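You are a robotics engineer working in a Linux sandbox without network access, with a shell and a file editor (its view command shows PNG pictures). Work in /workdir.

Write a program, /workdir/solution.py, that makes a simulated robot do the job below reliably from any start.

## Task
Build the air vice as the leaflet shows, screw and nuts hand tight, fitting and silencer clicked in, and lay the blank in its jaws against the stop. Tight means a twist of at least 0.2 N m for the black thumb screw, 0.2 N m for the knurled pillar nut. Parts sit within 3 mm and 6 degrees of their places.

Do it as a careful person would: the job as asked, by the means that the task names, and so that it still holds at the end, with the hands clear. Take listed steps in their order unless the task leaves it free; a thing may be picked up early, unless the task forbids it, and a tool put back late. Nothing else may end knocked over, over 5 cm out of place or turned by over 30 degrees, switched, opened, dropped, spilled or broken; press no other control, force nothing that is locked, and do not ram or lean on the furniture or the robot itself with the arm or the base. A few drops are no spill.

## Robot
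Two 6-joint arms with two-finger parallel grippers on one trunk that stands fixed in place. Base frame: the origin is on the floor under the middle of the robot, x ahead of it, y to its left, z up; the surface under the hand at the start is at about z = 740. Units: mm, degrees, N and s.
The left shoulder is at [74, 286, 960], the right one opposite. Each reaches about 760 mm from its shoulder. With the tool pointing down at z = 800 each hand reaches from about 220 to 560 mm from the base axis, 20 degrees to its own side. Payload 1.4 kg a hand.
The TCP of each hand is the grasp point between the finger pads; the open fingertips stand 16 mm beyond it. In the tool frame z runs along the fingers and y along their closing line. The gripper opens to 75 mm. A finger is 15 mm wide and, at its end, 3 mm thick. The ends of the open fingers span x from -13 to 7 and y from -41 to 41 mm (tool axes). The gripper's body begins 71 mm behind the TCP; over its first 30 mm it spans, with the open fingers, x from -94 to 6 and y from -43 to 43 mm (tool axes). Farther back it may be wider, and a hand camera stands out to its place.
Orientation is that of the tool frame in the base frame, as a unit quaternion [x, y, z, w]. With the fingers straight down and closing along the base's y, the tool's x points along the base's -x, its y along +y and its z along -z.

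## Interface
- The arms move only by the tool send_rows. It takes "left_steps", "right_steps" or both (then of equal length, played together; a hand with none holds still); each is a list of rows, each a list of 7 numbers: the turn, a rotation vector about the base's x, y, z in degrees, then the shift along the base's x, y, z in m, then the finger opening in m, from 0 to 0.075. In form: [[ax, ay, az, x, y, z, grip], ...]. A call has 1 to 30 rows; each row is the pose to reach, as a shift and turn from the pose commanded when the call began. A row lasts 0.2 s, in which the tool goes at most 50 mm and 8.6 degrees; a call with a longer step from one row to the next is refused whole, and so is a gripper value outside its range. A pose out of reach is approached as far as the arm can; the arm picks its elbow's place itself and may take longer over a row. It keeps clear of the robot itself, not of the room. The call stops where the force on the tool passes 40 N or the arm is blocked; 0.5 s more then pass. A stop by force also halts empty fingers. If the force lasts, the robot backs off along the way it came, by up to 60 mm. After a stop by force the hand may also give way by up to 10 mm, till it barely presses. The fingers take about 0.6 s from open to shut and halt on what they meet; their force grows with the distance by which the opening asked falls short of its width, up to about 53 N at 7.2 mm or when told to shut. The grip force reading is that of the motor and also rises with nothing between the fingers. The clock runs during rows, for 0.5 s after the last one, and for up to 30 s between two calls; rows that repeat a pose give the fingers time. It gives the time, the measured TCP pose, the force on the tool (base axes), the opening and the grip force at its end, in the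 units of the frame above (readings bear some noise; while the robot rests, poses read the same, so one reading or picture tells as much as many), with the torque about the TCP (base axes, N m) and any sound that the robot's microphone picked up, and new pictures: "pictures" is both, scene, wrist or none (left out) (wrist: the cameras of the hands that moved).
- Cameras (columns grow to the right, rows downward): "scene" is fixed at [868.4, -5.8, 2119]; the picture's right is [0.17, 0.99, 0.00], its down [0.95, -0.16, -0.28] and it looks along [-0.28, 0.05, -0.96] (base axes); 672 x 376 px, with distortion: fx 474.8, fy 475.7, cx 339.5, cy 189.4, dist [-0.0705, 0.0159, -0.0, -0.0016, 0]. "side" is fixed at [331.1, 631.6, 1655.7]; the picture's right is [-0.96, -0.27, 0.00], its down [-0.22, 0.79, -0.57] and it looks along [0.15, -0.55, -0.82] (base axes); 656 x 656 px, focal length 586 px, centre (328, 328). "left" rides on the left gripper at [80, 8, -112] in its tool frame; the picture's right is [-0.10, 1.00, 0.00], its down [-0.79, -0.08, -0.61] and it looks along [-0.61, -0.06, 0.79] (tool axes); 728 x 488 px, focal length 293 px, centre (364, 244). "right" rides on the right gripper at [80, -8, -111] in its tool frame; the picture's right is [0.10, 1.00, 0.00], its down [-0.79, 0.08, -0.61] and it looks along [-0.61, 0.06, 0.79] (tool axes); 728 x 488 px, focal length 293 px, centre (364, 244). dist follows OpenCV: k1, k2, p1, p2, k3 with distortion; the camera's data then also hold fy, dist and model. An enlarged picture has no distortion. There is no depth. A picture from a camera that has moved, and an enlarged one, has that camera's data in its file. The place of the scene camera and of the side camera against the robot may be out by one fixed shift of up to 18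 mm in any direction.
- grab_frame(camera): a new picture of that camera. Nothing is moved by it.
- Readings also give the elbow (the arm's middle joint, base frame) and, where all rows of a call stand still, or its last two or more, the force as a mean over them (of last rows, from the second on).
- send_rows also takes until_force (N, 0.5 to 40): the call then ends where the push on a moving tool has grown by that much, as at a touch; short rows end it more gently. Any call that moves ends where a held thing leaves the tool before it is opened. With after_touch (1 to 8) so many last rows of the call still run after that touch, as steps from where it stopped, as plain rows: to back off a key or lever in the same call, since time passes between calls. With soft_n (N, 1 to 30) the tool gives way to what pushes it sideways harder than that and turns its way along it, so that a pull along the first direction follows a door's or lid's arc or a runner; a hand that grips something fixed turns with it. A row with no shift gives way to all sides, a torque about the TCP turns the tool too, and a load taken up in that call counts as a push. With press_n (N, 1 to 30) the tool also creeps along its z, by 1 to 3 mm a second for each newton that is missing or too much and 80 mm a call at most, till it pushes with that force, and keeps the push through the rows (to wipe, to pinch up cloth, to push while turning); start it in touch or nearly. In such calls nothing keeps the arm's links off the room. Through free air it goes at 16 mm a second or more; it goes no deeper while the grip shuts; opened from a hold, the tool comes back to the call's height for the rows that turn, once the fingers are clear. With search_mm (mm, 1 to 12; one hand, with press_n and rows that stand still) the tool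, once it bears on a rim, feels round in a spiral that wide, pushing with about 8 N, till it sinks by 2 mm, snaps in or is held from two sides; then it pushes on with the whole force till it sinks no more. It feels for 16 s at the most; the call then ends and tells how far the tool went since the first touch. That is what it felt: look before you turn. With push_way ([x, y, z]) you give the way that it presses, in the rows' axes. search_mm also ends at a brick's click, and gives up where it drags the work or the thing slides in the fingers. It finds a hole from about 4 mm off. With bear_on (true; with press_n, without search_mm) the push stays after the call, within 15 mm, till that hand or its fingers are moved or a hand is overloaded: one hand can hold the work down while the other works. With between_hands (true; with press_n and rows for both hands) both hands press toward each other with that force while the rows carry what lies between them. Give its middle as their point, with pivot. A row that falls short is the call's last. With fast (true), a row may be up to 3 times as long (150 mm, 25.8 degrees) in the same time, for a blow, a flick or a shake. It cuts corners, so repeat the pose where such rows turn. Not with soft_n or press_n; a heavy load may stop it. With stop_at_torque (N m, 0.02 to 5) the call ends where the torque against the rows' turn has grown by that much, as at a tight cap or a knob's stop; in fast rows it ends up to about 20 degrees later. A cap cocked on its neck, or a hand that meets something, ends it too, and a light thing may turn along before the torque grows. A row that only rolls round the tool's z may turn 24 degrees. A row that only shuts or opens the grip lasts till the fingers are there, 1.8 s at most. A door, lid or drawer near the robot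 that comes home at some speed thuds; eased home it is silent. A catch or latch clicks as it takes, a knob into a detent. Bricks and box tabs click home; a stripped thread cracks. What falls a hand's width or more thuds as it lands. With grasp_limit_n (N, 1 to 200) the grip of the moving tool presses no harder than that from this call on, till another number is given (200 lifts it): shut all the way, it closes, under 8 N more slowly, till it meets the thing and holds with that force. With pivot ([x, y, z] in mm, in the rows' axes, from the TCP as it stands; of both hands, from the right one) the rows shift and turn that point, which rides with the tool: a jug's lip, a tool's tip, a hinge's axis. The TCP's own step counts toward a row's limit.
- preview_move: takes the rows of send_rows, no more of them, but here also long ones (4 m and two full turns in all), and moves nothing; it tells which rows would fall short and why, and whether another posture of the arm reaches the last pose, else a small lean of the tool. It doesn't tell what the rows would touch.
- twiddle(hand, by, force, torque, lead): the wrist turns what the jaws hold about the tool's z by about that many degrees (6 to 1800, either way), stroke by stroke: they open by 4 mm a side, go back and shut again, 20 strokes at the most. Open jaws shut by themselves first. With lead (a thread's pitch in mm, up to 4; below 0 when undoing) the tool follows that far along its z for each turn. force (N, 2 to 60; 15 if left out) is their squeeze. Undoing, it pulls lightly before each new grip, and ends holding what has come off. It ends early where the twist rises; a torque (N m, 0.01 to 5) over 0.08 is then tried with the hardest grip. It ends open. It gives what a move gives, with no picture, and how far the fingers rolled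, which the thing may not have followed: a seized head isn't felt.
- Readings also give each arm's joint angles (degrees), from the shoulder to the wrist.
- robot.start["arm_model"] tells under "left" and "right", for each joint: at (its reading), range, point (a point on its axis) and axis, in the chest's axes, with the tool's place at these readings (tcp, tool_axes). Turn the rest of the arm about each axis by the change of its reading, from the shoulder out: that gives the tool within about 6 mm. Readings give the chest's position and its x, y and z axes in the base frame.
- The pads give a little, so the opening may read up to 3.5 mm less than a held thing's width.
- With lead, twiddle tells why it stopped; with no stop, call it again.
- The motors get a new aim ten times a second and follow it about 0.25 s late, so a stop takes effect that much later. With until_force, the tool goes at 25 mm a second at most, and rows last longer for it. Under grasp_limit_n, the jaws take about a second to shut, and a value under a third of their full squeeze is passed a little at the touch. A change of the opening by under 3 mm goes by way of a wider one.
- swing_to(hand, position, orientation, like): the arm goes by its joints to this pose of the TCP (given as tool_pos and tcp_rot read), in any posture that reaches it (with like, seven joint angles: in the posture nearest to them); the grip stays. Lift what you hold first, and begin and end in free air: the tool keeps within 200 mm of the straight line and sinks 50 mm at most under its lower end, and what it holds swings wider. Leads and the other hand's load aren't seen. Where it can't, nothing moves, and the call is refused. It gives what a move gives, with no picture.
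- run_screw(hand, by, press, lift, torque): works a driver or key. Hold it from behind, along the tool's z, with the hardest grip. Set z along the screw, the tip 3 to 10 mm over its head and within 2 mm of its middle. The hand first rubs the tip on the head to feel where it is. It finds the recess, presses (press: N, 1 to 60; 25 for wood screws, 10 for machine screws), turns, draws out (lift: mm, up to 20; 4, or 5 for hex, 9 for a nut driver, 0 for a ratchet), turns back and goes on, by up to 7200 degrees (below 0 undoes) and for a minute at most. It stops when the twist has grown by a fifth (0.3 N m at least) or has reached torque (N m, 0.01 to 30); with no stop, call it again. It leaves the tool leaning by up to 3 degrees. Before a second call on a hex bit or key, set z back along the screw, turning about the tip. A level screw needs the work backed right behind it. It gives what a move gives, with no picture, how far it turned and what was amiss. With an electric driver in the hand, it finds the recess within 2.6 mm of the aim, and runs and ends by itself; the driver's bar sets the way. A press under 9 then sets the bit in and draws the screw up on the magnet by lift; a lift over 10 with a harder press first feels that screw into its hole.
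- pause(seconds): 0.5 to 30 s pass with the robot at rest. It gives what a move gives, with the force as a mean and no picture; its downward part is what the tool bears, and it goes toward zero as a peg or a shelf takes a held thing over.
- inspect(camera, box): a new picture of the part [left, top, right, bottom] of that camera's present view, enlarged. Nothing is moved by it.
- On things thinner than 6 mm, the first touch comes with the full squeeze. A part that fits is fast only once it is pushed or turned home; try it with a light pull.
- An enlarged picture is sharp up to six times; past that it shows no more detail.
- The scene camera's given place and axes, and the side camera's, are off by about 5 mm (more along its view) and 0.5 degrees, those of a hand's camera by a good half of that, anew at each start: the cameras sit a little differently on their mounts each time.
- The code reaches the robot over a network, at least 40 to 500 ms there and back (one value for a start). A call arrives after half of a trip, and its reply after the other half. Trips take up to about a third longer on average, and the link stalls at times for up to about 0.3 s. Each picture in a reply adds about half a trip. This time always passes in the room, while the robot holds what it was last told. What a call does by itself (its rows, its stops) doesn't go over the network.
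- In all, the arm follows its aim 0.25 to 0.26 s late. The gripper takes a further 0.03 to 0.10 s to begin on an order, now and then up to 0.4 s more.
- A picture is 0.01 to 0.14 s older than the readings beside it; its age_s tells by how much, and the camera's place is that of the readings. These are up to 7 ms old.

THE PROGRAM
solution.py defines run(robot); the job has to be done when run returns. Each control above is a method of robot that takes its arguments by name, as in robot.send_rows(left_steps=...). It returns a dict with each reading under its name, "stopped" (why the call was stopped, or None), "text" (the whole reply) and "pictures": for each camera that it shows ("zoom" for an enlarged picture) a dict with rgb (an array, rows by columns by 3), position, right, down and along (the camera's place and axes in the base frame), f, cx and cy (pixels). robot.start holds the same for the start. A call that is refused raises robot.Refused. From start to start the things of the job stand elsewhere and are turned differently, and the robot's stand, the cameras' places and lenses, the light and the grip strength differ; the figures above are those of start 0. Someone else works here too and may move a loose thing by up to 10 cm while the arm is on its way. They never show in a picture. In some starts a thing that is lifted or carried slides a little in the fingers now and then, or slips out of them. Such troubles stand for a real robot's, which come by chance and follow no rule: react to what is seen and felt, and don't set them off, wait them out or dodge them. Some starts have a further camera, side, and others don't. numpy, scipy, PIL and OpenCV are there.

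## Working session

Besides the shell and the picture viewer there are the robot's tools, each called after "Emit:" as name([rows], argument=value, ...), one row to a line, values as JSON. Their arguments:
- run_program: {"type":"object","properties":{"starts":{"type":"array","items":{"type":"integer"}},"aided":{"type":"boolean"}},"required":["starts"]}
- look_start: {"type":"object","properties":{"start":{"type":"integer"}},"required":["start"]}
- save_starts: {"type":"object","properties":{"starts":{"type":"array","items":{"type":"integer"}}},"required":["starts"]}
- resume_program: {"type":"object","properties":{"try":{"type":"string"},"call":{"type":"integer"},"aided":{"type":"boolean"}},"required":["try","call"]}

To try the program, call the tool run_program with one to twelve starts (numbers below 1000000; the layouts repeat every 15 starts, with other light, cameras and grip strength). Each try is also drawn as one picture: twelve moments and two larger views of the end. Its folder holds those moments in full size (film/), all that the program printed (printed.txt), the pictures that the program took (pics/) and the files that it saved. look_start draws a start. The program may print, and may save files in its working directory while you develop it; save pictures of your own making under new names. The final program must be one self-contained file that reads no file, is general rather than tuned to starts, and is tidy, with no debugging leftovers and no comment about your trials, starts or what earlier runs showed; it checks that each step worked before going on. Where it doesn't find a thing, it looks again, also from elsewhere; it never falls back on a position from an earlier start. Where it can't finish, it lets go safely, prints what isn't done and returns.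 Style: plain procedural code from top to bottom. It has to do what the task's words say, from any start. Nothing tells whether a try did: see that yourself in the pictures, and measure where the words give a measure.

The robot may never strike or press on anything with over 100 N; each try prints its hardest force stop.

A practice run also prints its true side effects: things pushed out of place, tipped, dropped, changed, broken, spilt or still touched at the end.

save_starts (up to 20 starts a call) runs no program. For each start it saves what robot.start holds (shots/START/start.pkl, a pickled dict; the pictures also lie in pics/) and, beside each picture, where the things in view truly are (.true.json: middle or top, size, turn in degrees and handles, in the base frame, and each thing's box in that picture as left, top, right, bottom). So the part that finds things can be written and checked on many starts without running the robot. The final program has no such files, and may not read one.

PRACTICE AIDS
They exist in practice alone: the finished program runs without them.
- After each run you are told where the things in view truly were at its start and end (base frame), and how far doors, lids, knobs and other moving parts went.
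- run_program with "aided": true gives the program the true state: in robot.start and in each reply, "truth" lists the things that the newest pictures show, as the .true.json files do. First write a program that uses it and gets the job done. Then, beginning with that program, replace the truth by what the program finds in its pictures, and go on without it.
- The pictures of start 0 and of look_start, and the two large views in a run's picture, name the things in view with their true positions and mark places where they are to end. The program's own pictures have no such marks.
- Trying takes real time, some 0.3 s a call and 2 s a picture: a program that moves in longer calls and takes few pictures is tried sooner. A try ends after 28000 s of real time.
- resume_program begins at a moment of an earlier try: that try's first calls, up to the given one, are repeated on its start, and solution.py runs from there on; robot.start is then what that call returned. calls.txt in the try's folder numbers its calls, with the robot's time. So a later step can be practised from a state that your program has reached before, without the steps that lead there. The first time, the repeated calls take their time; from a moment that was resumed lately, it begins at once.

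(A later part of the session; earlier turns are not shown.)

```bash
cd /workdir; ls; wc -l dev/s[0-9]_*.py; cat dev/s9_work.py
```

```text
__pycache__
bak
dev
devsol.py
fallback.py
mont.py
pics
runs
shots
solution.py
start0
v
   191 dev/s1_geom.py
    58 dev/s2_shapes.py
   259 dev/s3_vision.py
    84 dev/s4_arm.py
   228 dev/s5_find.py
   270 dev/s6_move.py
   321 dev/s7_look.py
   206 dev/s8_plan.py
   655 dev/s9_work.py
  2272 total


# ---------------------------------------------------------------- taking and putting

WEIGHTS = dict(fixed=2.0, slider=1.5, cylinder=3.0, blank=2.0, keeper=1.0, soft=0.6, screw=0.4, nut=0.4)  # N
SWAYS = dict(screw=11, pin=3, dowel=3)  # degrees by which they may lean in the rack's holes
CLICKING, THREADED = ("silencer", "fitting"), ("screw", "nut")


def forget(world, thing):
    world.things[:] = [other for other in world.things if other is not thing]


def loose_parts(world):
    return [thing for thing in world.things if thing["kind"] in PINCHES and not thing.get("home")]


def set_grip(world, arm, *openings):
    drive(world, arm, [joint_angles(arm, arm.sent)[0]] * len(openings), np.array(openings, float))


def look_closely(world, arm, thing, stray=10, skew=12):
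    """Corrects the hand's height and the place of a resting thing, which may be some mm and degrees off. Gives its motion."""
    kind, thing["suspect"] = thing["kind"], True
    height = (0.7 if kind in ROUND else 2) + 2 * stretch(arm.angles)
    tip, sway = (0.4, SWAYS.get(kind, 0.4)) if abs(thing["T"][2, 2]) > 0.9998 else (4, 9)
    view = hand_view(world, arm, around(thing, 2.5 * stray))
    result = locate(thing, [view], solids(world, thing), spread((3.5, 3.5, height), (tip, tip, 2)),
                    spread((stray, stray, height + 4), (sway, sway, skew)), middle(thing))
    trace("closely", kind, result["support"], result["count"], pose_twist(result["X"], middle(thing)) * DEG)
    trace_view("closely", view, moved([thing], result["X"]), solids(world, thing))
    if result["support"] < min(0.56, thing.get("clear", 1) - 0.04):
        raise Trouble("the %s is not where it was" % kind)
    level, before = pose(p=-UP * pose_twist(result["X"], middle(thing))[2]), thing["T"]
    arm.local, thing["T"] = level @ arm.local, nearest_alike(kind, level @ result["X"] @ before, before)
    return thing["T"] @ inv(before)


def step_aside(world, arm, T, thing):
    """The least free shift of the tool pose T that shows a thing to the hand's camera, if it is hidden from there."""
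    corners = apply(thing["T"], SHAPES[thing["kind"]]["corners"])
    upper, others = corners[corners[:, 2] > middle(thing)[2]], [other for other in world.things if other is not thing]
    eye, heights = (T @ arm.camera)[:3, 3], widened(height_map(world), 5)
    if hidden(upper, eye, others).mean() > 0.6:
        for shift in sorted(np.mgrid[-60:61:20, -60:61:20, 20:61:20].reshape(3, -1).T, key=np.linalg.norm):
            way = np.array([shifted(T, shift * (share, share, 1) - 20 * UP) for share in (0.3, 0.6, 1)])
            free = lift_needed(heights, way, hand_points(0, OPEN)).max() < 0 and readings_for(arm, way)[1].min() > 3
            if free and not hidden(upper, eye + shift * (0.75, 0.75, 1), others).any():
                return shift
    return np.zeros(3)


def pick_up(world, pick):
    """Takes a thing up. Tells whether it has, or has found it so far off that the grasp must be chosen anew."""
    arm, thing, points = pick.arm, pick.thing, hand_points(pick.width, pick.opening)
    use(world, arm)
    arm.failures.append(pick.T)
    heights = widened(height_map(world), 12)
    height = np.clip(lift_needed(heights, pick.T, points[points[:, 2] > 10]), 5, 35) + 12
    hover = shifted(pick.T, (height + 20) * UP)
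    aside = step_aside(world, arm, hover, thing)
    hover, height = shifted(hover, aside), height + aside[2]
    if aside.any():
        trace("aside", aside)
    travel(world, arm, hover, OPEN if lift_needed(heights, hover, hand_points(OPEN, OPEN)) < -5 else pick.opening)
    goal = look_closely(world, arm, thing) @ pick.T
    if np.linalg.norm((goal - pick.T) * (60, 60, 60, 1)) > 16:
        arm.failures.pop()
        return False
    rolls = thing["kind"] in ROUND and abs(thing["T"][2, 2]) < 0.5
    goal = shifted(goal, UP * (np.clip(lift_needed(height_map(world, thing) + 1.5, goal, points), 0, 4) - 2 * rolls))
    down = reaching(arm, [shifted(goal, UP * z) for z in np.arange(height, 12, -7)])
    alight(world, arm, goal, [*straight(arm, shifted(goal, UP * height), 20), *down], pick.opening, free=False)
    if (hand(arm) - goal)[2, 3] > 5:
        raise Trouble("the fingers have landed on something beside the %s" % thing["kind"])
    set_grip(world, arm, pick.width + 1, 0, 0)
    trace("gripped", arm.opening, pose_twist(inv(goal) @ hand(arm), PAD) * DEG)
    if arm.opening < pick.width - 4:
        set_grip(world, arm, pick.opening)
        raise Trouble("the fingers missed the %s" % thing["kind"])
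    forget(world, thing)
    arm.held, thing["in_hand"] = thing, inv(hand(arm)) @ thing["T"]
    thing["in_hand"][1, 3] = (inv(goal) @ thing["T"])[1, 3]
    if pick.rough and arm.opening < pick.width + 3:
        square = nearest_alike(thing["kind"], inv(pick.G), thing["in_hand"]) @ inv(thing["in_hand"])
        thing["in_hand"] = about(square[:3, :3], PAD) @ thing["in_hand"]
    arm.load = np.r_[UP * WEIGHTS.get(thing["kind"], 0.2), 0, 0, 0]
    glide(world, arm, shifted(hand(arm), 20 * UP), 7)
    arm.failures.pop()
    return True


def sight_held(world, arm, target):
    """Measures how the held thing sits in the hand, and both against the vice if it is to go there."""
    thing, others = arm.held, solids(world, arm.held)
    views = [hand_view(world, arm, np.vstack([around(thing, 8), apply(target.T, UP * target.entry)]))]
    if target.final:
        before = world.base["T"]
        views.append(find_vice(world, arm, views[0]))
        target.T = world.base["T"] @ inv(before) @ target.T
        others = solids(world, thing)
    elif target.entry:
        rack = of_kind(world.things, "rack")
        result = search(rack, [hand_view(world, arm), views[0]], solids(world, *rack), spread((3, 3, 1), (0.3, 0.3, 0.7)), target.T[:3, 3], 6)
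        trace("rack", result["support"], result["count"], pose_twist(result["X"], target.T[:3, 3]) * DEG)
        if result["support"] > 0.5:
            arm.local = inv(result["X"]) @ arm.local
            views[0]["T"], others = hand(arm) @ arm.camera, solids(world, thing)
    T = hand(arm)
    result = locate(thing, views, others, spread((2.5, 0.8, 2.5), (1.5, 4, 1.5), T[:3, :3]),
                    spread((6, 2, 6), (6, 15, 15), T[:3, :3]), apply(T, PAD))
    trace("held", thing["kind"], result["support"], result["count"], pose_twist(inv(T) @ result["X"] @ T, PAD) * DEG)
    for view in views:
        trace_view("held", view, moved([thing], result["X"]) + vice(world), hand_shapes(arm))
    if result["support"] < 0.52:
        raise Trouble("the %s is not to be seen in the hand" % thing["kind"])
    thing["T"] = result["X"] @ thing["T"]
    thing.update(in_hand=inv(T) @ thing["T"], suspect=False)


def hand_for(arm, T):
    """The tool pose that puts the held thing at T."""
    return T @ inv(arm.held["in_hand"])


def nearest_alike(kind, T, near):
    """Of the poses that look like T, the one nearest to another."""
    if kind in ROUND:
        T = min((T @ S for S in symmetries(kind)[::36]), key=lambda A: -A[:3, 2] @ near[:3, 2])
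        return pose(turn_onto(near[:3, 2], T[:3, 2]) @ near[:3, :3], T[:3, 3])
    return max(T @ symmetries(kind), key=lambda A: np.trace(A[:3, :3].T @ near[:3, :3]))


def choose_site(world, arm, sites, width):
    """The best site for the held thing, turned to the best of its symmetries."""
    kind, maps, best = arm.held["kind"], clearance_maps(world, None), None
    for final in (True, False):
        some = [s for s in sites if s.final == final]
        if some:
            alike = np.array([s.T for s in some])[:, None] @ symmetries(kind)
            costs, levels = pose_costs(arm, maps, hand_for(arm, alike), width, some[0].give + 2)
            costs = costs * (1 + final) + [[s.cost] for s in some]
            i = np.unravel_index(costs.argmin(), costs.shape)
            if best is None or costs[i] < best.cost:
                best = SimpleNamespace(**dict(vars(some[i[0]]), T=alike[i], cost=costs[i], gap=CLEARANCES[levels[i]][0]))
    if best is None or best.cost >= NEVER:
        raise Trouble("there is no room to put the %s down" % kind)
    trace("site", best.final, best.cost, best.T[:3, 3].round(), "gap", best.gap)
    return best


def height_over(arm, goal):
    """How far the tool truly is above goal."""
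    return (hand(arm) - goal)[2, 3] + FLEX * max(arm.force[2] + arm.load[2], 0)


def bear_down(world, arm, goal, push, rock=0.0):
    """Goes down toward goal with a push (N), rocking the held thing by some degrees."""
    drop, foot = (hand(arm) - goal)[2, 3], apply(goal, arm.held["in_hand"][:3, 3] if arm.held else PAD)
    shares = np.linspace(0, 1, 13 if rock else int(abs(drop) / 4) + 3)[1:]
    swings = np.radians(rock) * np.sin(np.pi * shares) * np.array([np.cos(12 * shares), np.sin(12 * shares), 0 * shares])
    poses = [shifted(about(rot(swing), foot) @ goal, UP * drop * (1 - share) ** 2) for share, swing in zip(shares, swings.T)]
    path = reaching(arm, poses)
    end = at_rest(arm, path[-1]) + strain(arm, path[-1], np.r_[-push * UP, 0, 0, 0])
    with contextlib.suppress(Blocked):
        drive(world, arm, along(arm, path, push) + [end])
    trace("  bear", push, rock, (hand(arm) - goal)[:3, 3].round(1), arm.force)


def lower(world, arm, goal, entry):
    """Lowers the held thing from the mouth of its seat, `entry` above goal. Gives how far above goal it ends."""
    height, stalls = height_over(arm, goal), 0
    while height > 1 and not world.clicked and stalls < (1 if height > entry - 1 else 3):
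        stride = 5 if height > entry - 3 or stalls else 14
        bear_down(world, arm, shifted(goal, UP * max(height - stride, -1)), 1 + 2 * stalls, 1.5 * stalls)
        before, height = height, height_over(arm, goal)
        stalls = 0 if height < before - 2 else stalls + 1
        trace("  height", height, "of", entry)
    return height


def let_go(world, arm, opening):
    """Takes the strain off the held thing, unless that might unclip it, opens the fingers and draws the hand up."""
    thing, T = arm.held, hand(arm)
    T = shifted(T, UP * height_over(arm, T))
    angles = readings_for(arm, T)[0]
    laden = at_rest(arm, angles)
    arm.held, arm.load, thing["T"] = None, np.zeros(6), T @ thing["in_hand"]
    world.things.append(thing)
    if world.clicked:
        set_grip(world, arm, opening, opening)
    else:
        drive(world, arm, [laden] + [at_rest(arm, angles)] * 3, np.array([0, 0, opening, opening]))
    glide(world, arm, shifted(T, UP * 40), 9)


def in_plain_view(world, arm, T):
    """The tool pose T, raised until nothing hides the held thing from the hand's camera."""
    for raised in (shifted(T, UP * rise) for rise in range(0, 33, 8)):
        corners = apply(raised @ arm.held["in_hand"], SHAPES[arm.held["kind"]]["corners"])
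        if hidden(corners - 2 * UP, (raised @ arm.camera)[:3, 3], world.things).mean() < 0.15:
            break
    return raised


def put_down(world, arm, target, width):
    """Sets the held thing in its site, feeling for it in a widening spiral, and lets go."""
    thing, opening = arm.held, min(width + 2 * target.gap, OPEN)
    against, clicks = world.base["T"][:3, :3] @ target.against, target.final and thing["kind"] in CLICKING
    drift, world.clicked = np.zeros(3), False
    for attempt in range(20):
        hover = in_plain_view(world, arm, shifted(hand_for(arm, target.T), UP * (target.entry + 10) - against * 6))
        if attempt == 0:
            travel(world, arm, hover)
        elif attempt % 4 == 0:
            alight(world, arm, hover, straight(arm, shifted(hover, against * 6), 8))
        if attempt % 4 == 0:
            sight_held(world, arm, target)
            target.T = nearest_alike(thing["kind"], target.T, thing["T"])
        goal = hand_for(arm, target.T)
        early = 0 if clicks else max(lift_needed(widened(height_map(world), 2) + 1.5, goal, hand_points(width, opening)), 0)
        entry, spiral = max(target.entry - early, 0), rz(137.5 * attempt)[:, 0] * 0.45 * np.sqrt(attempt)
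        goal = shifted(goal, spiral + UP * early + against * target.press)
        out = straight(arm, shifted(goal, UP * entry), 8) if height_over(arm, goal) < entry - 4 else ()
        alight(world, arm, shifted(goal, UP * (entry - 2) - drift), out, free=False, start=UP * 10 - against * 4)
        miss = (hand(arm) - goal)[:3, 3] * (1, 1, 0)
        drift += 0.4 * (miss - against * (miss @ against)).clip(-2, 2)
        trace("peck", attempt, (inv(world.base["T"]) @ (hand(arm) @ thing["in_hand"] - target.T))[:3, 3].round(1), "early", early)
        if entry < 3:
            placed = not target.final or np.linalg.norm(miss + spiral) < 1.2 + attempt / 5
        else:
            placed = np.linalg.norm(miss) < 5 and lower(world, arm, goal, entry) < min(3.5, entry - 2.5)
        if placed or world.clicked:
            break
    else:
        raise Trouble("the %s does not go into its place" % thing["kind"])
    if not target.entry and height_over(arm, goal) < -1:
        bear_down(world, arm, shifted(goal, -5 * UP), 0)
    for push in (4, 8, 12) if clicks else ():
        if not world.clicked:
            bear_down(world, arm, goal, push, 1)
    let_go(world, arm, opening)
    thing["T"] = settled(thing["kind"], target.T) if thing["kind"] in ROUND and not target.entry else target.T


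def nearer_shoulder(world, thing):
    return min((arm.shoulder for arm in world.arms), key=lambda shoulder: np.linalg.norm(shoulder - middle(thing)))


def lies_far(world, thing):
    return thing["kind"] not in ROUND and np.linalg.norm(middle(thing) - nearer_shoulder(world, thing)) > 670


def clear_way(world, thing):
    """Puts aside the loose parts that stand between a far thing and the nearer shoulder. Tells whether there were any."""
    shoulder = nearer_shoulder(world, thing)
    way, cleared = unit((shoulder - middle(thing)) * (1, 1, 0)), False

    def in_way(point, margin):
        return 0 < (point - middle(thing)) @ way < 200 + margin and abs(np.cross(point - middle(thing), way)[2]) < 60 + margin

    for other in sorted(loose_parts(world), key=lambda other: np.linalg.norm(shoulder - middle(other))):
        if other is not thing and in_way(middle(other), SHAPES[other["kind"]]["radius"]):
            sites = [s for s in stopovers(world, other, False) if not in_way(s.T[:3, 3], SHAPES[other["kind"]]["radius"] + 30)]
            if sites:
                pick = plan(world, other, min(sites, key=lambda s: abs(np.linalg.norm(shoulder - s.T[:3, 3]) - 450)))
                if pick.total < NEVER and pick_up(world, pick):
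                    put_down(world, pick.arm, choose_site(world, pick.arm, sites, pick.width), pick.width)
< truncated lines 293-390 >
...(-tilt) @ DOWN for turn in range(110, -111, -5)]
        poses = np.array([pose(R, head - R @ PAD * 0.6) for R in turns])
        costs, levels = pose_costs(arm, maps, poses, width, 2.0)
        costs += np.maximum(lift_needed(maps[-1], poses, body) + 25, 0) / 4
        costs += 20 * np.maximum(stretch(readings_for(arm, pose(p=UP * 35) @ poses)[0]) - 1.8, 0)
        for limit in np.geomspace(0.5, 20, 14):
            for first, last in np.flatnonzero(np.diff(np.r_[0, costs < limit, 0])).reshape(-1, 2):
                merit = (last - first - 1) / (limit + 4) / (1 + tilt / 60)
                if best is None or merit > best[0]:
                    best = merit, arm, poses[first:last], width + 2 * CLEARANCES[levels[first:last].min()][0]
    return best[1:]


def arc(arm, poses, first, last):
    """The readings on the way through the poses from one index to another, which need not be whole."""
    joints = reaching(arm, poses).T
    elbow = np.interp(np.linspace(first, last, 9), range(len(poses)), joints[2])
    steps = first + eased(max(abs(last - first) / 3.2, np.abs(np.diff(elbow)).sum() / 3))[1:] * (last - first)
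    return np.transpose([np.interp(steps, range(len(poses)), joint) for joint in joints])


def stroke(world, arm, poses, first, last, grip, push=0.0):
    """Grips a head and turns it from one index of the poses to another. Tells whether the hand has kept to its way."""
    path = arc(arm, poses, first, last)
    try:
        drive(world, arm, [joint_angles(arm, arm.sent)[0]] * (grip != arm.grip) + along(arm, [*path, path[-1]], push), grip)
    except Trouble:
        return False
    trace("  turned" if grip else "    twist", (last - first) * 5, arm.moment[2], (hand(arm) - hand(arm, path[-1]))[:3, 3].round(1), arm.opening, arm.force)
    return np.linalg.norm((hand(arm) - hand(arm, path[-1]))[:3, 3]) < 8


def swing_back(world, arm, poses, first, last):
    """Takes the open hand over a head from one index of the poses to another. Tells whether it has come down freely there."""
    rise = reaching(arm, [shifted(hand(arm), UP * z) for z in (4, 10)]) if (hand(arm) - poses[first])[2, 3] < 10 else []
    alight(world, arm, poses[last], [*rise, *arc(arm, pose(p=UP * 14) @ poses, first, last)], free=False)
    landed = np.linalg.norm((hand(arm) - poses[last])[:3, 3]) < 6
    if landed:
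        note_miss(arm, reaching(arm, [poses[last]])[0])
    return landed


def twist_tight(world, arm, poses, at):
    """Turns a head on with a firm grip, in steps that shorten as the torque grows. Tells whether it is tight."""
    torques, steady, last = [0, 0], True, min(at + 24, len(poses) - 1)
    while at < last and steady and np.mean(torques[-2:]) < TIGHT:
        step = min(np.clip((TIGHT + 0.05 - torques[-1]) / 0.14, 0.5, 3), last - at)
        steady, at = stroke(world, arm, poses, at, at + step, 0), at + step
        torques.append(min(arm.moment[2], TIGHT + 0.1))
    return steady and np.mean(torques[-2:]) >= TIGHT


def tighten(world, thing, seated):
    """Runs a screw or nut down its thread to the height `seated` with a light grip, and twists it tight with a firm one."""
    width, left = PINCHES[thing["kind"]][0][2], max(thing.setdefault("left", THREAD), 0)
    thing["T"] = pose(p=(*thing["T"][:2, 3], seated))
    arm, poses, opening = best_stroke(world, thing)
    trace("stroke", arm.name, len(poses) * 5 - 5, "tilt", 180 - lean(poses[0]), opening, left)
    poses, thing["T"] = inv(thing["T"]) @ poses, shifted(thing["T"], UP * left)
    use(world, arm)
    last, advance = len(poses) - 1, PITCH * 5 / 360
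    steady, free, tight, hitches = False, True, False, 0
    while not tight and left > -THREAD and hitches < 8:
        if not steady:
            at = last // 2
            travel(world, arm, shifted(thing["T"] @ poses[at], UP * 30), opening)
            find_vice(world, arm)
        light = free and left > 0.3
        first = 0 if light else max(last // 2 - 12, 0)
        steady = swing_back(world, arm, thing["T"] @ poses, at, first)
        if steady:
            if light:
                end = min(last, round((left - 0.15) / advance))
                steady = stroke(world, arm, thing["T"] @ poses, 0, end, width - 2.5, 1.5 * (left > THREAD - PITCH))
            else:
                tight = twist_tight(world, arm, thing["T"] @ poses, first)
            free = arm.moment[2] < 0.17
            at = np.linalg.norm((thing["T"] @ poses - hand(arm))[:, :3, :3], axis=(1, 2)).argmin()
            thing["left"] = left = left - (at - first) * advance
            thing["T"][2, 3] = seated + max(left, 0)
            set_grip(world, arm, opening)
        hitches += not (steady and free and at > first + 3)
        trace("  left", left, steady and free)
    glide(world, arm, shifted(hand(arm), UP * 40), 9)
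    if not tight:
        raise Trouble("the %s does not come tight" % thing["kind"])
    return arm


# ---------------------------------------------------------------- the job

NAMES = dict(dowel="dowel", fixed="fixed jaw", screw="thumb screw", slider="sliding jaw", keeper="keeper strip",
             cylinder="air cylinder", nut="pillar nut", soft="soft jaw", guard="rod guard", silencer="silencer",
             fitting="fitting", pin="stop pin", blank="blank")
# How far the parts that nothing centres may be from their places, along the base's axes.
PLAY = dict(slider=(1.0, 1.6), guard=(1.7, 1.8), blank=(2.0, 1.5))


def find_group(world, group):
    """Finds the vice or the rack anew in the view from above. Tells whether it is found."""
    for mm, turn in [(4, 0)] + [(45, turn) for turn in sorted(range(-60, 61, 2), key=abs)]:
        centre, prior = middle(group[0]), spread((mm, mm, 0.01), (0.01, 0.01, 1))
        result = search(moved(group, about(rz(turn), centre)), [world.top], solids(world, *group), prior, centre, 4)
        if result["support"] > 0.55:
            trace("group", group[0]["kind"], result["support"], turn, pose_twist(result["X"], centre) * DEG)
            for thing in group:
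                thing["T"] = result["X"] @ about(rz(turn), centre) @ thing["T"]
            return True
    return False


def look_again(world):
    """Clears the arms away and finds the vice, the rack and the loose things anew."""
    for arm in world.arms:
        park(world, arm)
    world.top = overview(world, "scene", world.area, 4)
    if not find_group(world, vice(world)):
        raise Trouble("the vice is not to be found")
    for rack in of_kind(world.things, "rack"):
        find_group(world, [rack] + [thing for thing in world.things if thing["kind"] in KINDS and 0 not in levels([rack], thing["kind"], thing["T"])])
    for thing in [thing for thing in world.things if thing["kind"] in KINDS and not thing.get("home")]:
        result = fit([thing], [world.top], solids(world, thing), spread((2, 2, 0.3), (0.3, 0.3, 2)), middle(thing), 4)
        if result["support"] > 0.65:
            thing["T"] = result["X"] @ thing["T"]
        else:
            trace("gone", thing["kind"], result["support"], middle(thing).round())
            forget(world, thing)
    find_parts(world)
    trace_view("again", world.top, world.things)
    for thing in [thing for thing in world.things if thing.get("suspect")]:
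        forget(world, thing)
        seen = examine(world, middle(thing), missing(world))
        if seen["clear"] > FAINT:
            world.things.append(seen)
        else:
            world.ghosts.append(thing)
            find_parts(world)
    seek(world)


def sits_home(world, arms, thing, place):
    """Looks whether the thing sits at that place of the base, and notes where it is.

    It looks from where the given arms are and, unless the thing is plainly amiss, from two other sides before it says no.
    """
    kind, seen = thing["kind"], False
    allowed, thing["home"] = np.array([*PLAY.get(kind, (1.6, 1.6)), 2.3]), "left" in thing
    for arm in itertools.chain(arms, viewpoints(world, middle(thing))):
        views = [hand_view(world, arm, around(thing, 15))]
        views.append(find_vice(world, arm, views[0]))
        base = world.base["T"]
        due = dict(thing, T=nearest_alike(kind, base @ place, thing["T"]))
        result = locate(due, views, solids(world, thing), spread(allowed * (0.6, 0.6, 1.3), 1.5, base[:3, :3]),
                        spread((4, 4, 12), 8, base[:3, :3]), middle(due))
        off = pose_twist(inv(base) @ result["X"] @ base, apply(inv(base), middle(due)))
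        depths = np.outer(np.linspace(-0.015, 0.015, 7) * (kind in ROUND), middle(due) - views[0]["T"][:3, 3]) @ base[:3, :3]
        turned = np.degrees(np.linalg.norm(off[3:5] if kind in ROUND else off[3:]))
        amiss = max(turned / 4.5, (np.abs(off[:3] + depths + 0.8 * UP) / allowed).max(1).min())
        trace("HOME?", kind, result["support"], result["count"], off * DEG)
        trace_view("home", views[0], moved([due], result["X"]), solids(world, thing))
        if result["support"] > FAINT:
            thing["T"], seen = result["X"] @ due["T"], True
            if amiss < 1:
                thing.update(T=due["T"] if kind in ROUND else thing["T"], home=True, doubt=0.4, suspect=False)
                return True
            if amiss > 2.5 and result["support"] > 0.75:
                break
    if not seen:
        forget(world, thing)
        raise Trouble("the %s is not to be seen at its place" % kind)
    return False


def free_hands(world):
    """Puts what the hands still hold on the table, in any pose if need be."""
    for arm in world.arms:
        if arm.held and arm.opening < 3:
            arm.held, arm.load = None, np.zeros(6)
        if arm.held:
            with contextlib.suppress(Trouble):
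                put_down(world, arm, choose_site(world, arm, stopovers(world, arm.held, True), arm.opening), arm.opening)
        if arm.held:
            spot = min(free_spots(world, None, 45), key=lambda spot: abs(np.linalg.norm(spot - arm.shoulder) - 470))
            T = pose(rz(bearing(arm, spot)) @ ry(-10) @ DOWN, spot)
            lowest = min(apply(T @ arm.held["in_hand"], SHAPES[arm.held["kind"]]["corners"])[:, 2].min() - TABLE, -17)
            travel(world, arm, shifted(T, UP * (10 - lowest)))
            bear_down(world, arm, shifted(T, -UP * lowest), 0)
            let_go(world, arm, OPEN)
        if arm.grip < arm.opening - 1:
            set_grip(world, arm, arm.opening + 8)


def get_hold(world, place, things):
    """Takes up the part of these that is handiest for that place, nudging it nearer where need be. Gives the grasp."""
    goal, kind = SimpleNamespace(**dict(vars(place), T=world.base["T"] @ place.T)), things[0]["kind"]
    for attempt in range(10):
        pick = min((plan(world, thing, goal) for thing in things), key=lambda pick: pick.total)
        things, beyond = [pick.thing], pick.total >= NEVER
        if (beyond or lies_far(world, pick.thing) and pick.cost > 6 + attempt) and nudge(world, pick.thing, beyond):
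            continue
        if beyond:
            forget(world, pick.thing)
            world.ghosts.append(pick.thing)
            break
        if pick_up(world, pick):
            return pick
    raise Trouble("the %s is out of reach" % kind)


def bring(world, place, things):
    """Takes one of these parts to its place, by way of others where need be. Gives the arm and the part."""
    for _ in range(8):
        pick = get_hold(world, place, things)
        things, target = [pick.thing], choose_site(world, pick.arm, pick.sites, pick.width)
        put_down(world, pick.arm, target, pick.width)
        if target.final:
            return pick.arm, pick.thing
    raise Trouble("no way is found to take the %s to its place" % things[0]["kind"])


def fetch_far_parts(world):
    """Brings the parts that lie far behind the base to the near side of the table, before the vice bars the way."""
    for kind, place in STEPS:
        barred = widened(footprint(around(world.base, 0)), 20)
        far = [thing for thing in of_kind(loose_parts(world), kind)
               if lies_far(world, thing) and barred[cells(np.linspace(middle(thing), nearer_shoulder(world, thing)))].any()]
        if far:
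            pick = get_hold(world, place, far)
            sites = [s for s in pick.sites if not s.final] or stopovers(world, pick.thing, False)
            put_down(world, pick.arm, choose_site(world, pick.arm, sites, pick.width), pick.width)


def set_part(world, kind, place):
    """Gets a part of that kind to sit at its place, unless one already does, and gives it."""
    due = dict(kind=kind, T=world.base["T"] @ place.T)
    there = [thing for thing in of_kind(world.things, kind) if np.linalg.norm((middle(thing) - middle(due))[:2]) < 20]
    arms, loose = [], of_kind(loose_parts(world), kind)
    if not there and not loose:
        there = [due]
        world.things.append(due)
    for _ in range(4):
        for thing in there:
            if thing.get("home") or sits_home(world, arms, thing, place.T) and (thing.get("clicked") or kind not in CLICKING):
                return thing
            thing["home"] = False
        arm, thing = bring(world, place, there or loose)
        arms, there, thing["clicked"] = [arm], [thing], world.clicked
    raise Trouble("the %s does not sit right" % kind)


def fit_part(world, kind, place):
    """Does one step of the leaflet, going on from a new look where something goes wrong. Tells whether it is done."""
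    seated = shifted(place.T, -UP * THREAD)
    for attempt in range(9):
        try:
            if attempt:
                free_hands(world)
                look_again(world)
            if kind == "fixed" and attempt < 5:
                fetch_far_parts(world)
            thing = set_part(world, kind, place)
            if kind in THREADED:
                arm = tighten(world, thing, TABLE + seated[2, 3])
                if thing["left"] > 0.8 and not sits_home(world, [arm], thing, seated):
                    raise Trouble("the %s has come tight before it is down on its seat" % kind)
            trace("DONE", kind)
            return True
        except Trouble as trouble:
            trace("TROUBLE", trouble)
            print("While fitting the %s: %s." % (NAMES[kind], trouble))
    return False


def run(robot):
    world = SimpleNamespace(robot=robot, arms=[make_arm("left", 1), make_arm("right", -1)], things=[], ghosts=[],
                            barren=[], cameras={}, grasps={}, clicked=False)
    steps = list(STEPS)
    try:
        wake(world)
        while steps and fit_part(world, *steps[0]):
            del steps[0]
    except (Trouble, robot.Refused) as trouble:
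        print("Stopped: %s." % trouble)
    try:
        free_hands(world)
        for arm in world.arms:
            park(world, arm)
    except (Trouble, robot.Refused) as trouble:
        print("The hands are not clear: %s." % trouble)
    print("Not done: " + ", ".join(NAMES[kind] for kind, _ in steps) if steps else "The vice is built and the blank is in its jaws.")
```

```bash
cd /workdir; sed -n 290,395p dev/s9_work.py
```

```text
def touching(turns, normal, depth):
    """Tool poses in which the shut fingers end at the height 0 and just touch, over the origin, a side that is `depth` high."""
    z = np.arange(16.0, -40, -1)
    x0, thickness = (np.interp(-z, -FINGER[:, 0], FINGER[:, i]) for i in (1, 2))
    edges = np.vstack([np.c_[x, y, z] for x in (x0, np.full_like(z, 6.5)) for y in (thickness, -thickness)])
    poses = []
    for R in turns:
        points = edges @ R.T
        points = points[points[:, 2] < points[:, 2].min() + depth]
        poses.append(pose(R, -np.r_[np.average(points[:, :2], 0, np.exp(points @ normal)), points[:, 2].min()]))
    return np.array(poses)


def best_nudge(world, thing):
    """The cost, the arm, the tool pose beside a thing and the shift from there that push it to an easier place."""
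    maps, beside = clearance_maps(world, thing), clearance_maps(world, None)
    corners, centre, best = apply(thing["T"], SHAPES[thing["kind"]]["corners"]), middle(thing), (NEVER, None, None, None)
    foot, top = corners[:, 2].min(), corners[:, 2].max()
    for (later, normal, move), arm, z in itertools.product(nudges(world, thing, maps), world.arms, {foot + 3, top - 7, top - 4}):
        fee = later + (z - foot) / 8 + 10 / (top - z)
        if fee > best[0]:
            continue
        tips = touching([rz(bearing(arm, centre) + turn) @ ry(-tilt) @ DOWN @ rz(roll) for turn in range(-30, 31, 15)
                         for tilt in (20, 35, *range(45, 71, 5)) for roll in range(-90, 91, 15)], normal, top - z)
        for gap in (0, 5, 11):
            start = centre - unit(move) * (gap + ((centre - corners) @ normal).max() / (unit(move) @ normal))
            poses, shift = pose(p=(*start[:2], z)) @ tips, move + unit(move) * gap
            costs = np.max([pose_costs(arm, maps if share else beside, pose(p=shift * share) @ poses, 0, 2.0)[0]
                            for share in np.linspace(0, 1, 5)], axis=0) + retry_costs(arm, poses) + fee
            costs += 25 * np.maximum(stretch(readings_for(arm, poses)[0]) - 2.25, 0)
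            if costs.min() < best[0]:
                best = costs.min(), arm, poses[costs.argmin()], shift
    return best


def nudge(world, thing, needed):
    """Pushes a thing to where it is easier to pinch, and farther away only if that is needed. Tells whether anything is moved."""
    cleared = clear_way(world, thing)
    cost, arm, T, shift = best_nudge(world, thing)
    if cost >= NEVER or not needed and shift @ (arm.shoulder - middle(thing)) < 0:
        return cleared
    trace("nudge", thing["kind"], arm.name, cost - np.linalg.norm(middle(thing) - arm.shoulder) / 2, shift.round(), readings_for(arm, T)[0].round(), 180 - lean(T), (apply(T, (0, 0, 16)) - middle(thing)).round())
    use(world, arm)
    arm.failures.append(T)
    travel(world, arm, shifted(T, UP * (np.ptp(around(thing, 0)[:, 2]) + 20)), 0)
    aim = T = look_closely(world, arm, thing) @ T
    descend(world, arm, T)
    before, push = middle(thing), 3 * max(-unit(shift) @ T[:3, 2], 0) ** 2 * (apply(T, PAD)[2] < TABLE + 28)
    for _ in range(2):
        short = (shift - (hand(arm) - T)[:3, 3]) @ unit(shift)
        if short > 5:
            aim = shifted(aim, unit(shift) * (short if aim is T else min(short, 20)))
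            path = straight(arm, aim, 6)
            drive(world, arm, along(arm, [arm.angles, *path, path[-1]], push))
            trace("nudged", (hand(arm) - T)[:3, 3], arm.force)
    thing["T"] = shifted(thing["T"], (hand(arm) - T)[:3, 3] * (0.7, 0.7, 0))
    drive(world, arm, [at_rest(arm, arm.angles)])
    glide(world, arm, shifted(hand(arm), UP * 50), 8)
    look_closely(world, arm, thing, 14, 25)
    if np.linalg.norm(middle(thing) - before) > 6:
        arm.failures.pop()
    return True


# ---------------------------------------------------------------- screwing

THREAD, PITCH = 7.5, 1.25
TIGHT = 0.4  # N m; it leaves room for the joints' friction in the reading


def best_stroke(world, thing):
    """The arm, the tool poses and the opening of the longest easy stroke about the thing's head, clockwise."""
    point, _, width, _, _ = PINCHES[thing["kind"]][0]
    maps, head, best = clearance_maps(world, thing), apply(thing["T"], point), None
    body = np.array([point for point in hand_points(width, width + 18) if point[2] < -40])
    for arm, tilt in itertools.product(world.arms, range(0, 56, 5)):
        turns = [rz(bearing(arm, head) + turn) @ ry(-tilt) @ DOWN for turn in range(110, -111, -5)]
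        poses = np.array([pose(R, head - R @ PAD * 0.6) for R in turns])
        costs, levels = pose_costs(arm, maps, poses, width, 2.0)
        costs += np.maximum(lift_needed(maps[-1], poses, body) + 25, 0) / 4
        costs += 20 * np.maximum(stretch(readings_for(arm, pose(p=UP * 35) @ poses)[0]) - 1.8, 0)
        for limit in np.geomspace(0.5, 20, 14):
            for first, last in np.flatnonzero(np.diff(np.r_[0, costs < limit, 0])).reshape(-1, 2):
                merit = (last - first - 1) / (limit + 4) / (1 + tilt / 60)
                if best is None or merit > best[0]:
                    best = merit, arm, poses[first:last], width + 2 * CLEARANCES[levels[first:last].min()][0]
    return best[1:]


def arc(arm, poses, first, last):
    """The readings on the way through the poses from one index to another, which need not be whole."""
    joints = reaching(arm, poses).T
    elbow = np.interp(np.linspace(first, last, 9), range(len(poses)), joints[2])
    steps = first + eased(max(abs(last - first) / 3.2, np.abs(np.diff(elbow)).sum() / 3))[1:] * (last - first)
    return np.transpose([np.interp(steps, range(len(poses)), joint) for joint in joints])


def stroke(world, arm, poses, first, last, grip, push=0.0):
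    """Grips a head and turns it from one index of the poses to another. Tells whether the hand has kept to its way."""
    path = arc(arm, poses, first, last)
    try:
        drive(world, arm, [joint_angles(arm, arm.sent)[0]] * (grip != arm.grip) + along(arm, [*path, path[-1]], push), grip)
    except Trouble:
        return False
    trace("  turned" if grip else "    twist", (last - first) * 5, arm.moment[2], (hand(arm) - hand(arm, path[-1]))[:3, 3].round(1), arm.opening, arm.force)
    return np.linalg.norm((hand(arm) - hand(arm, path[-1]))[:3, 3]) < 8
```

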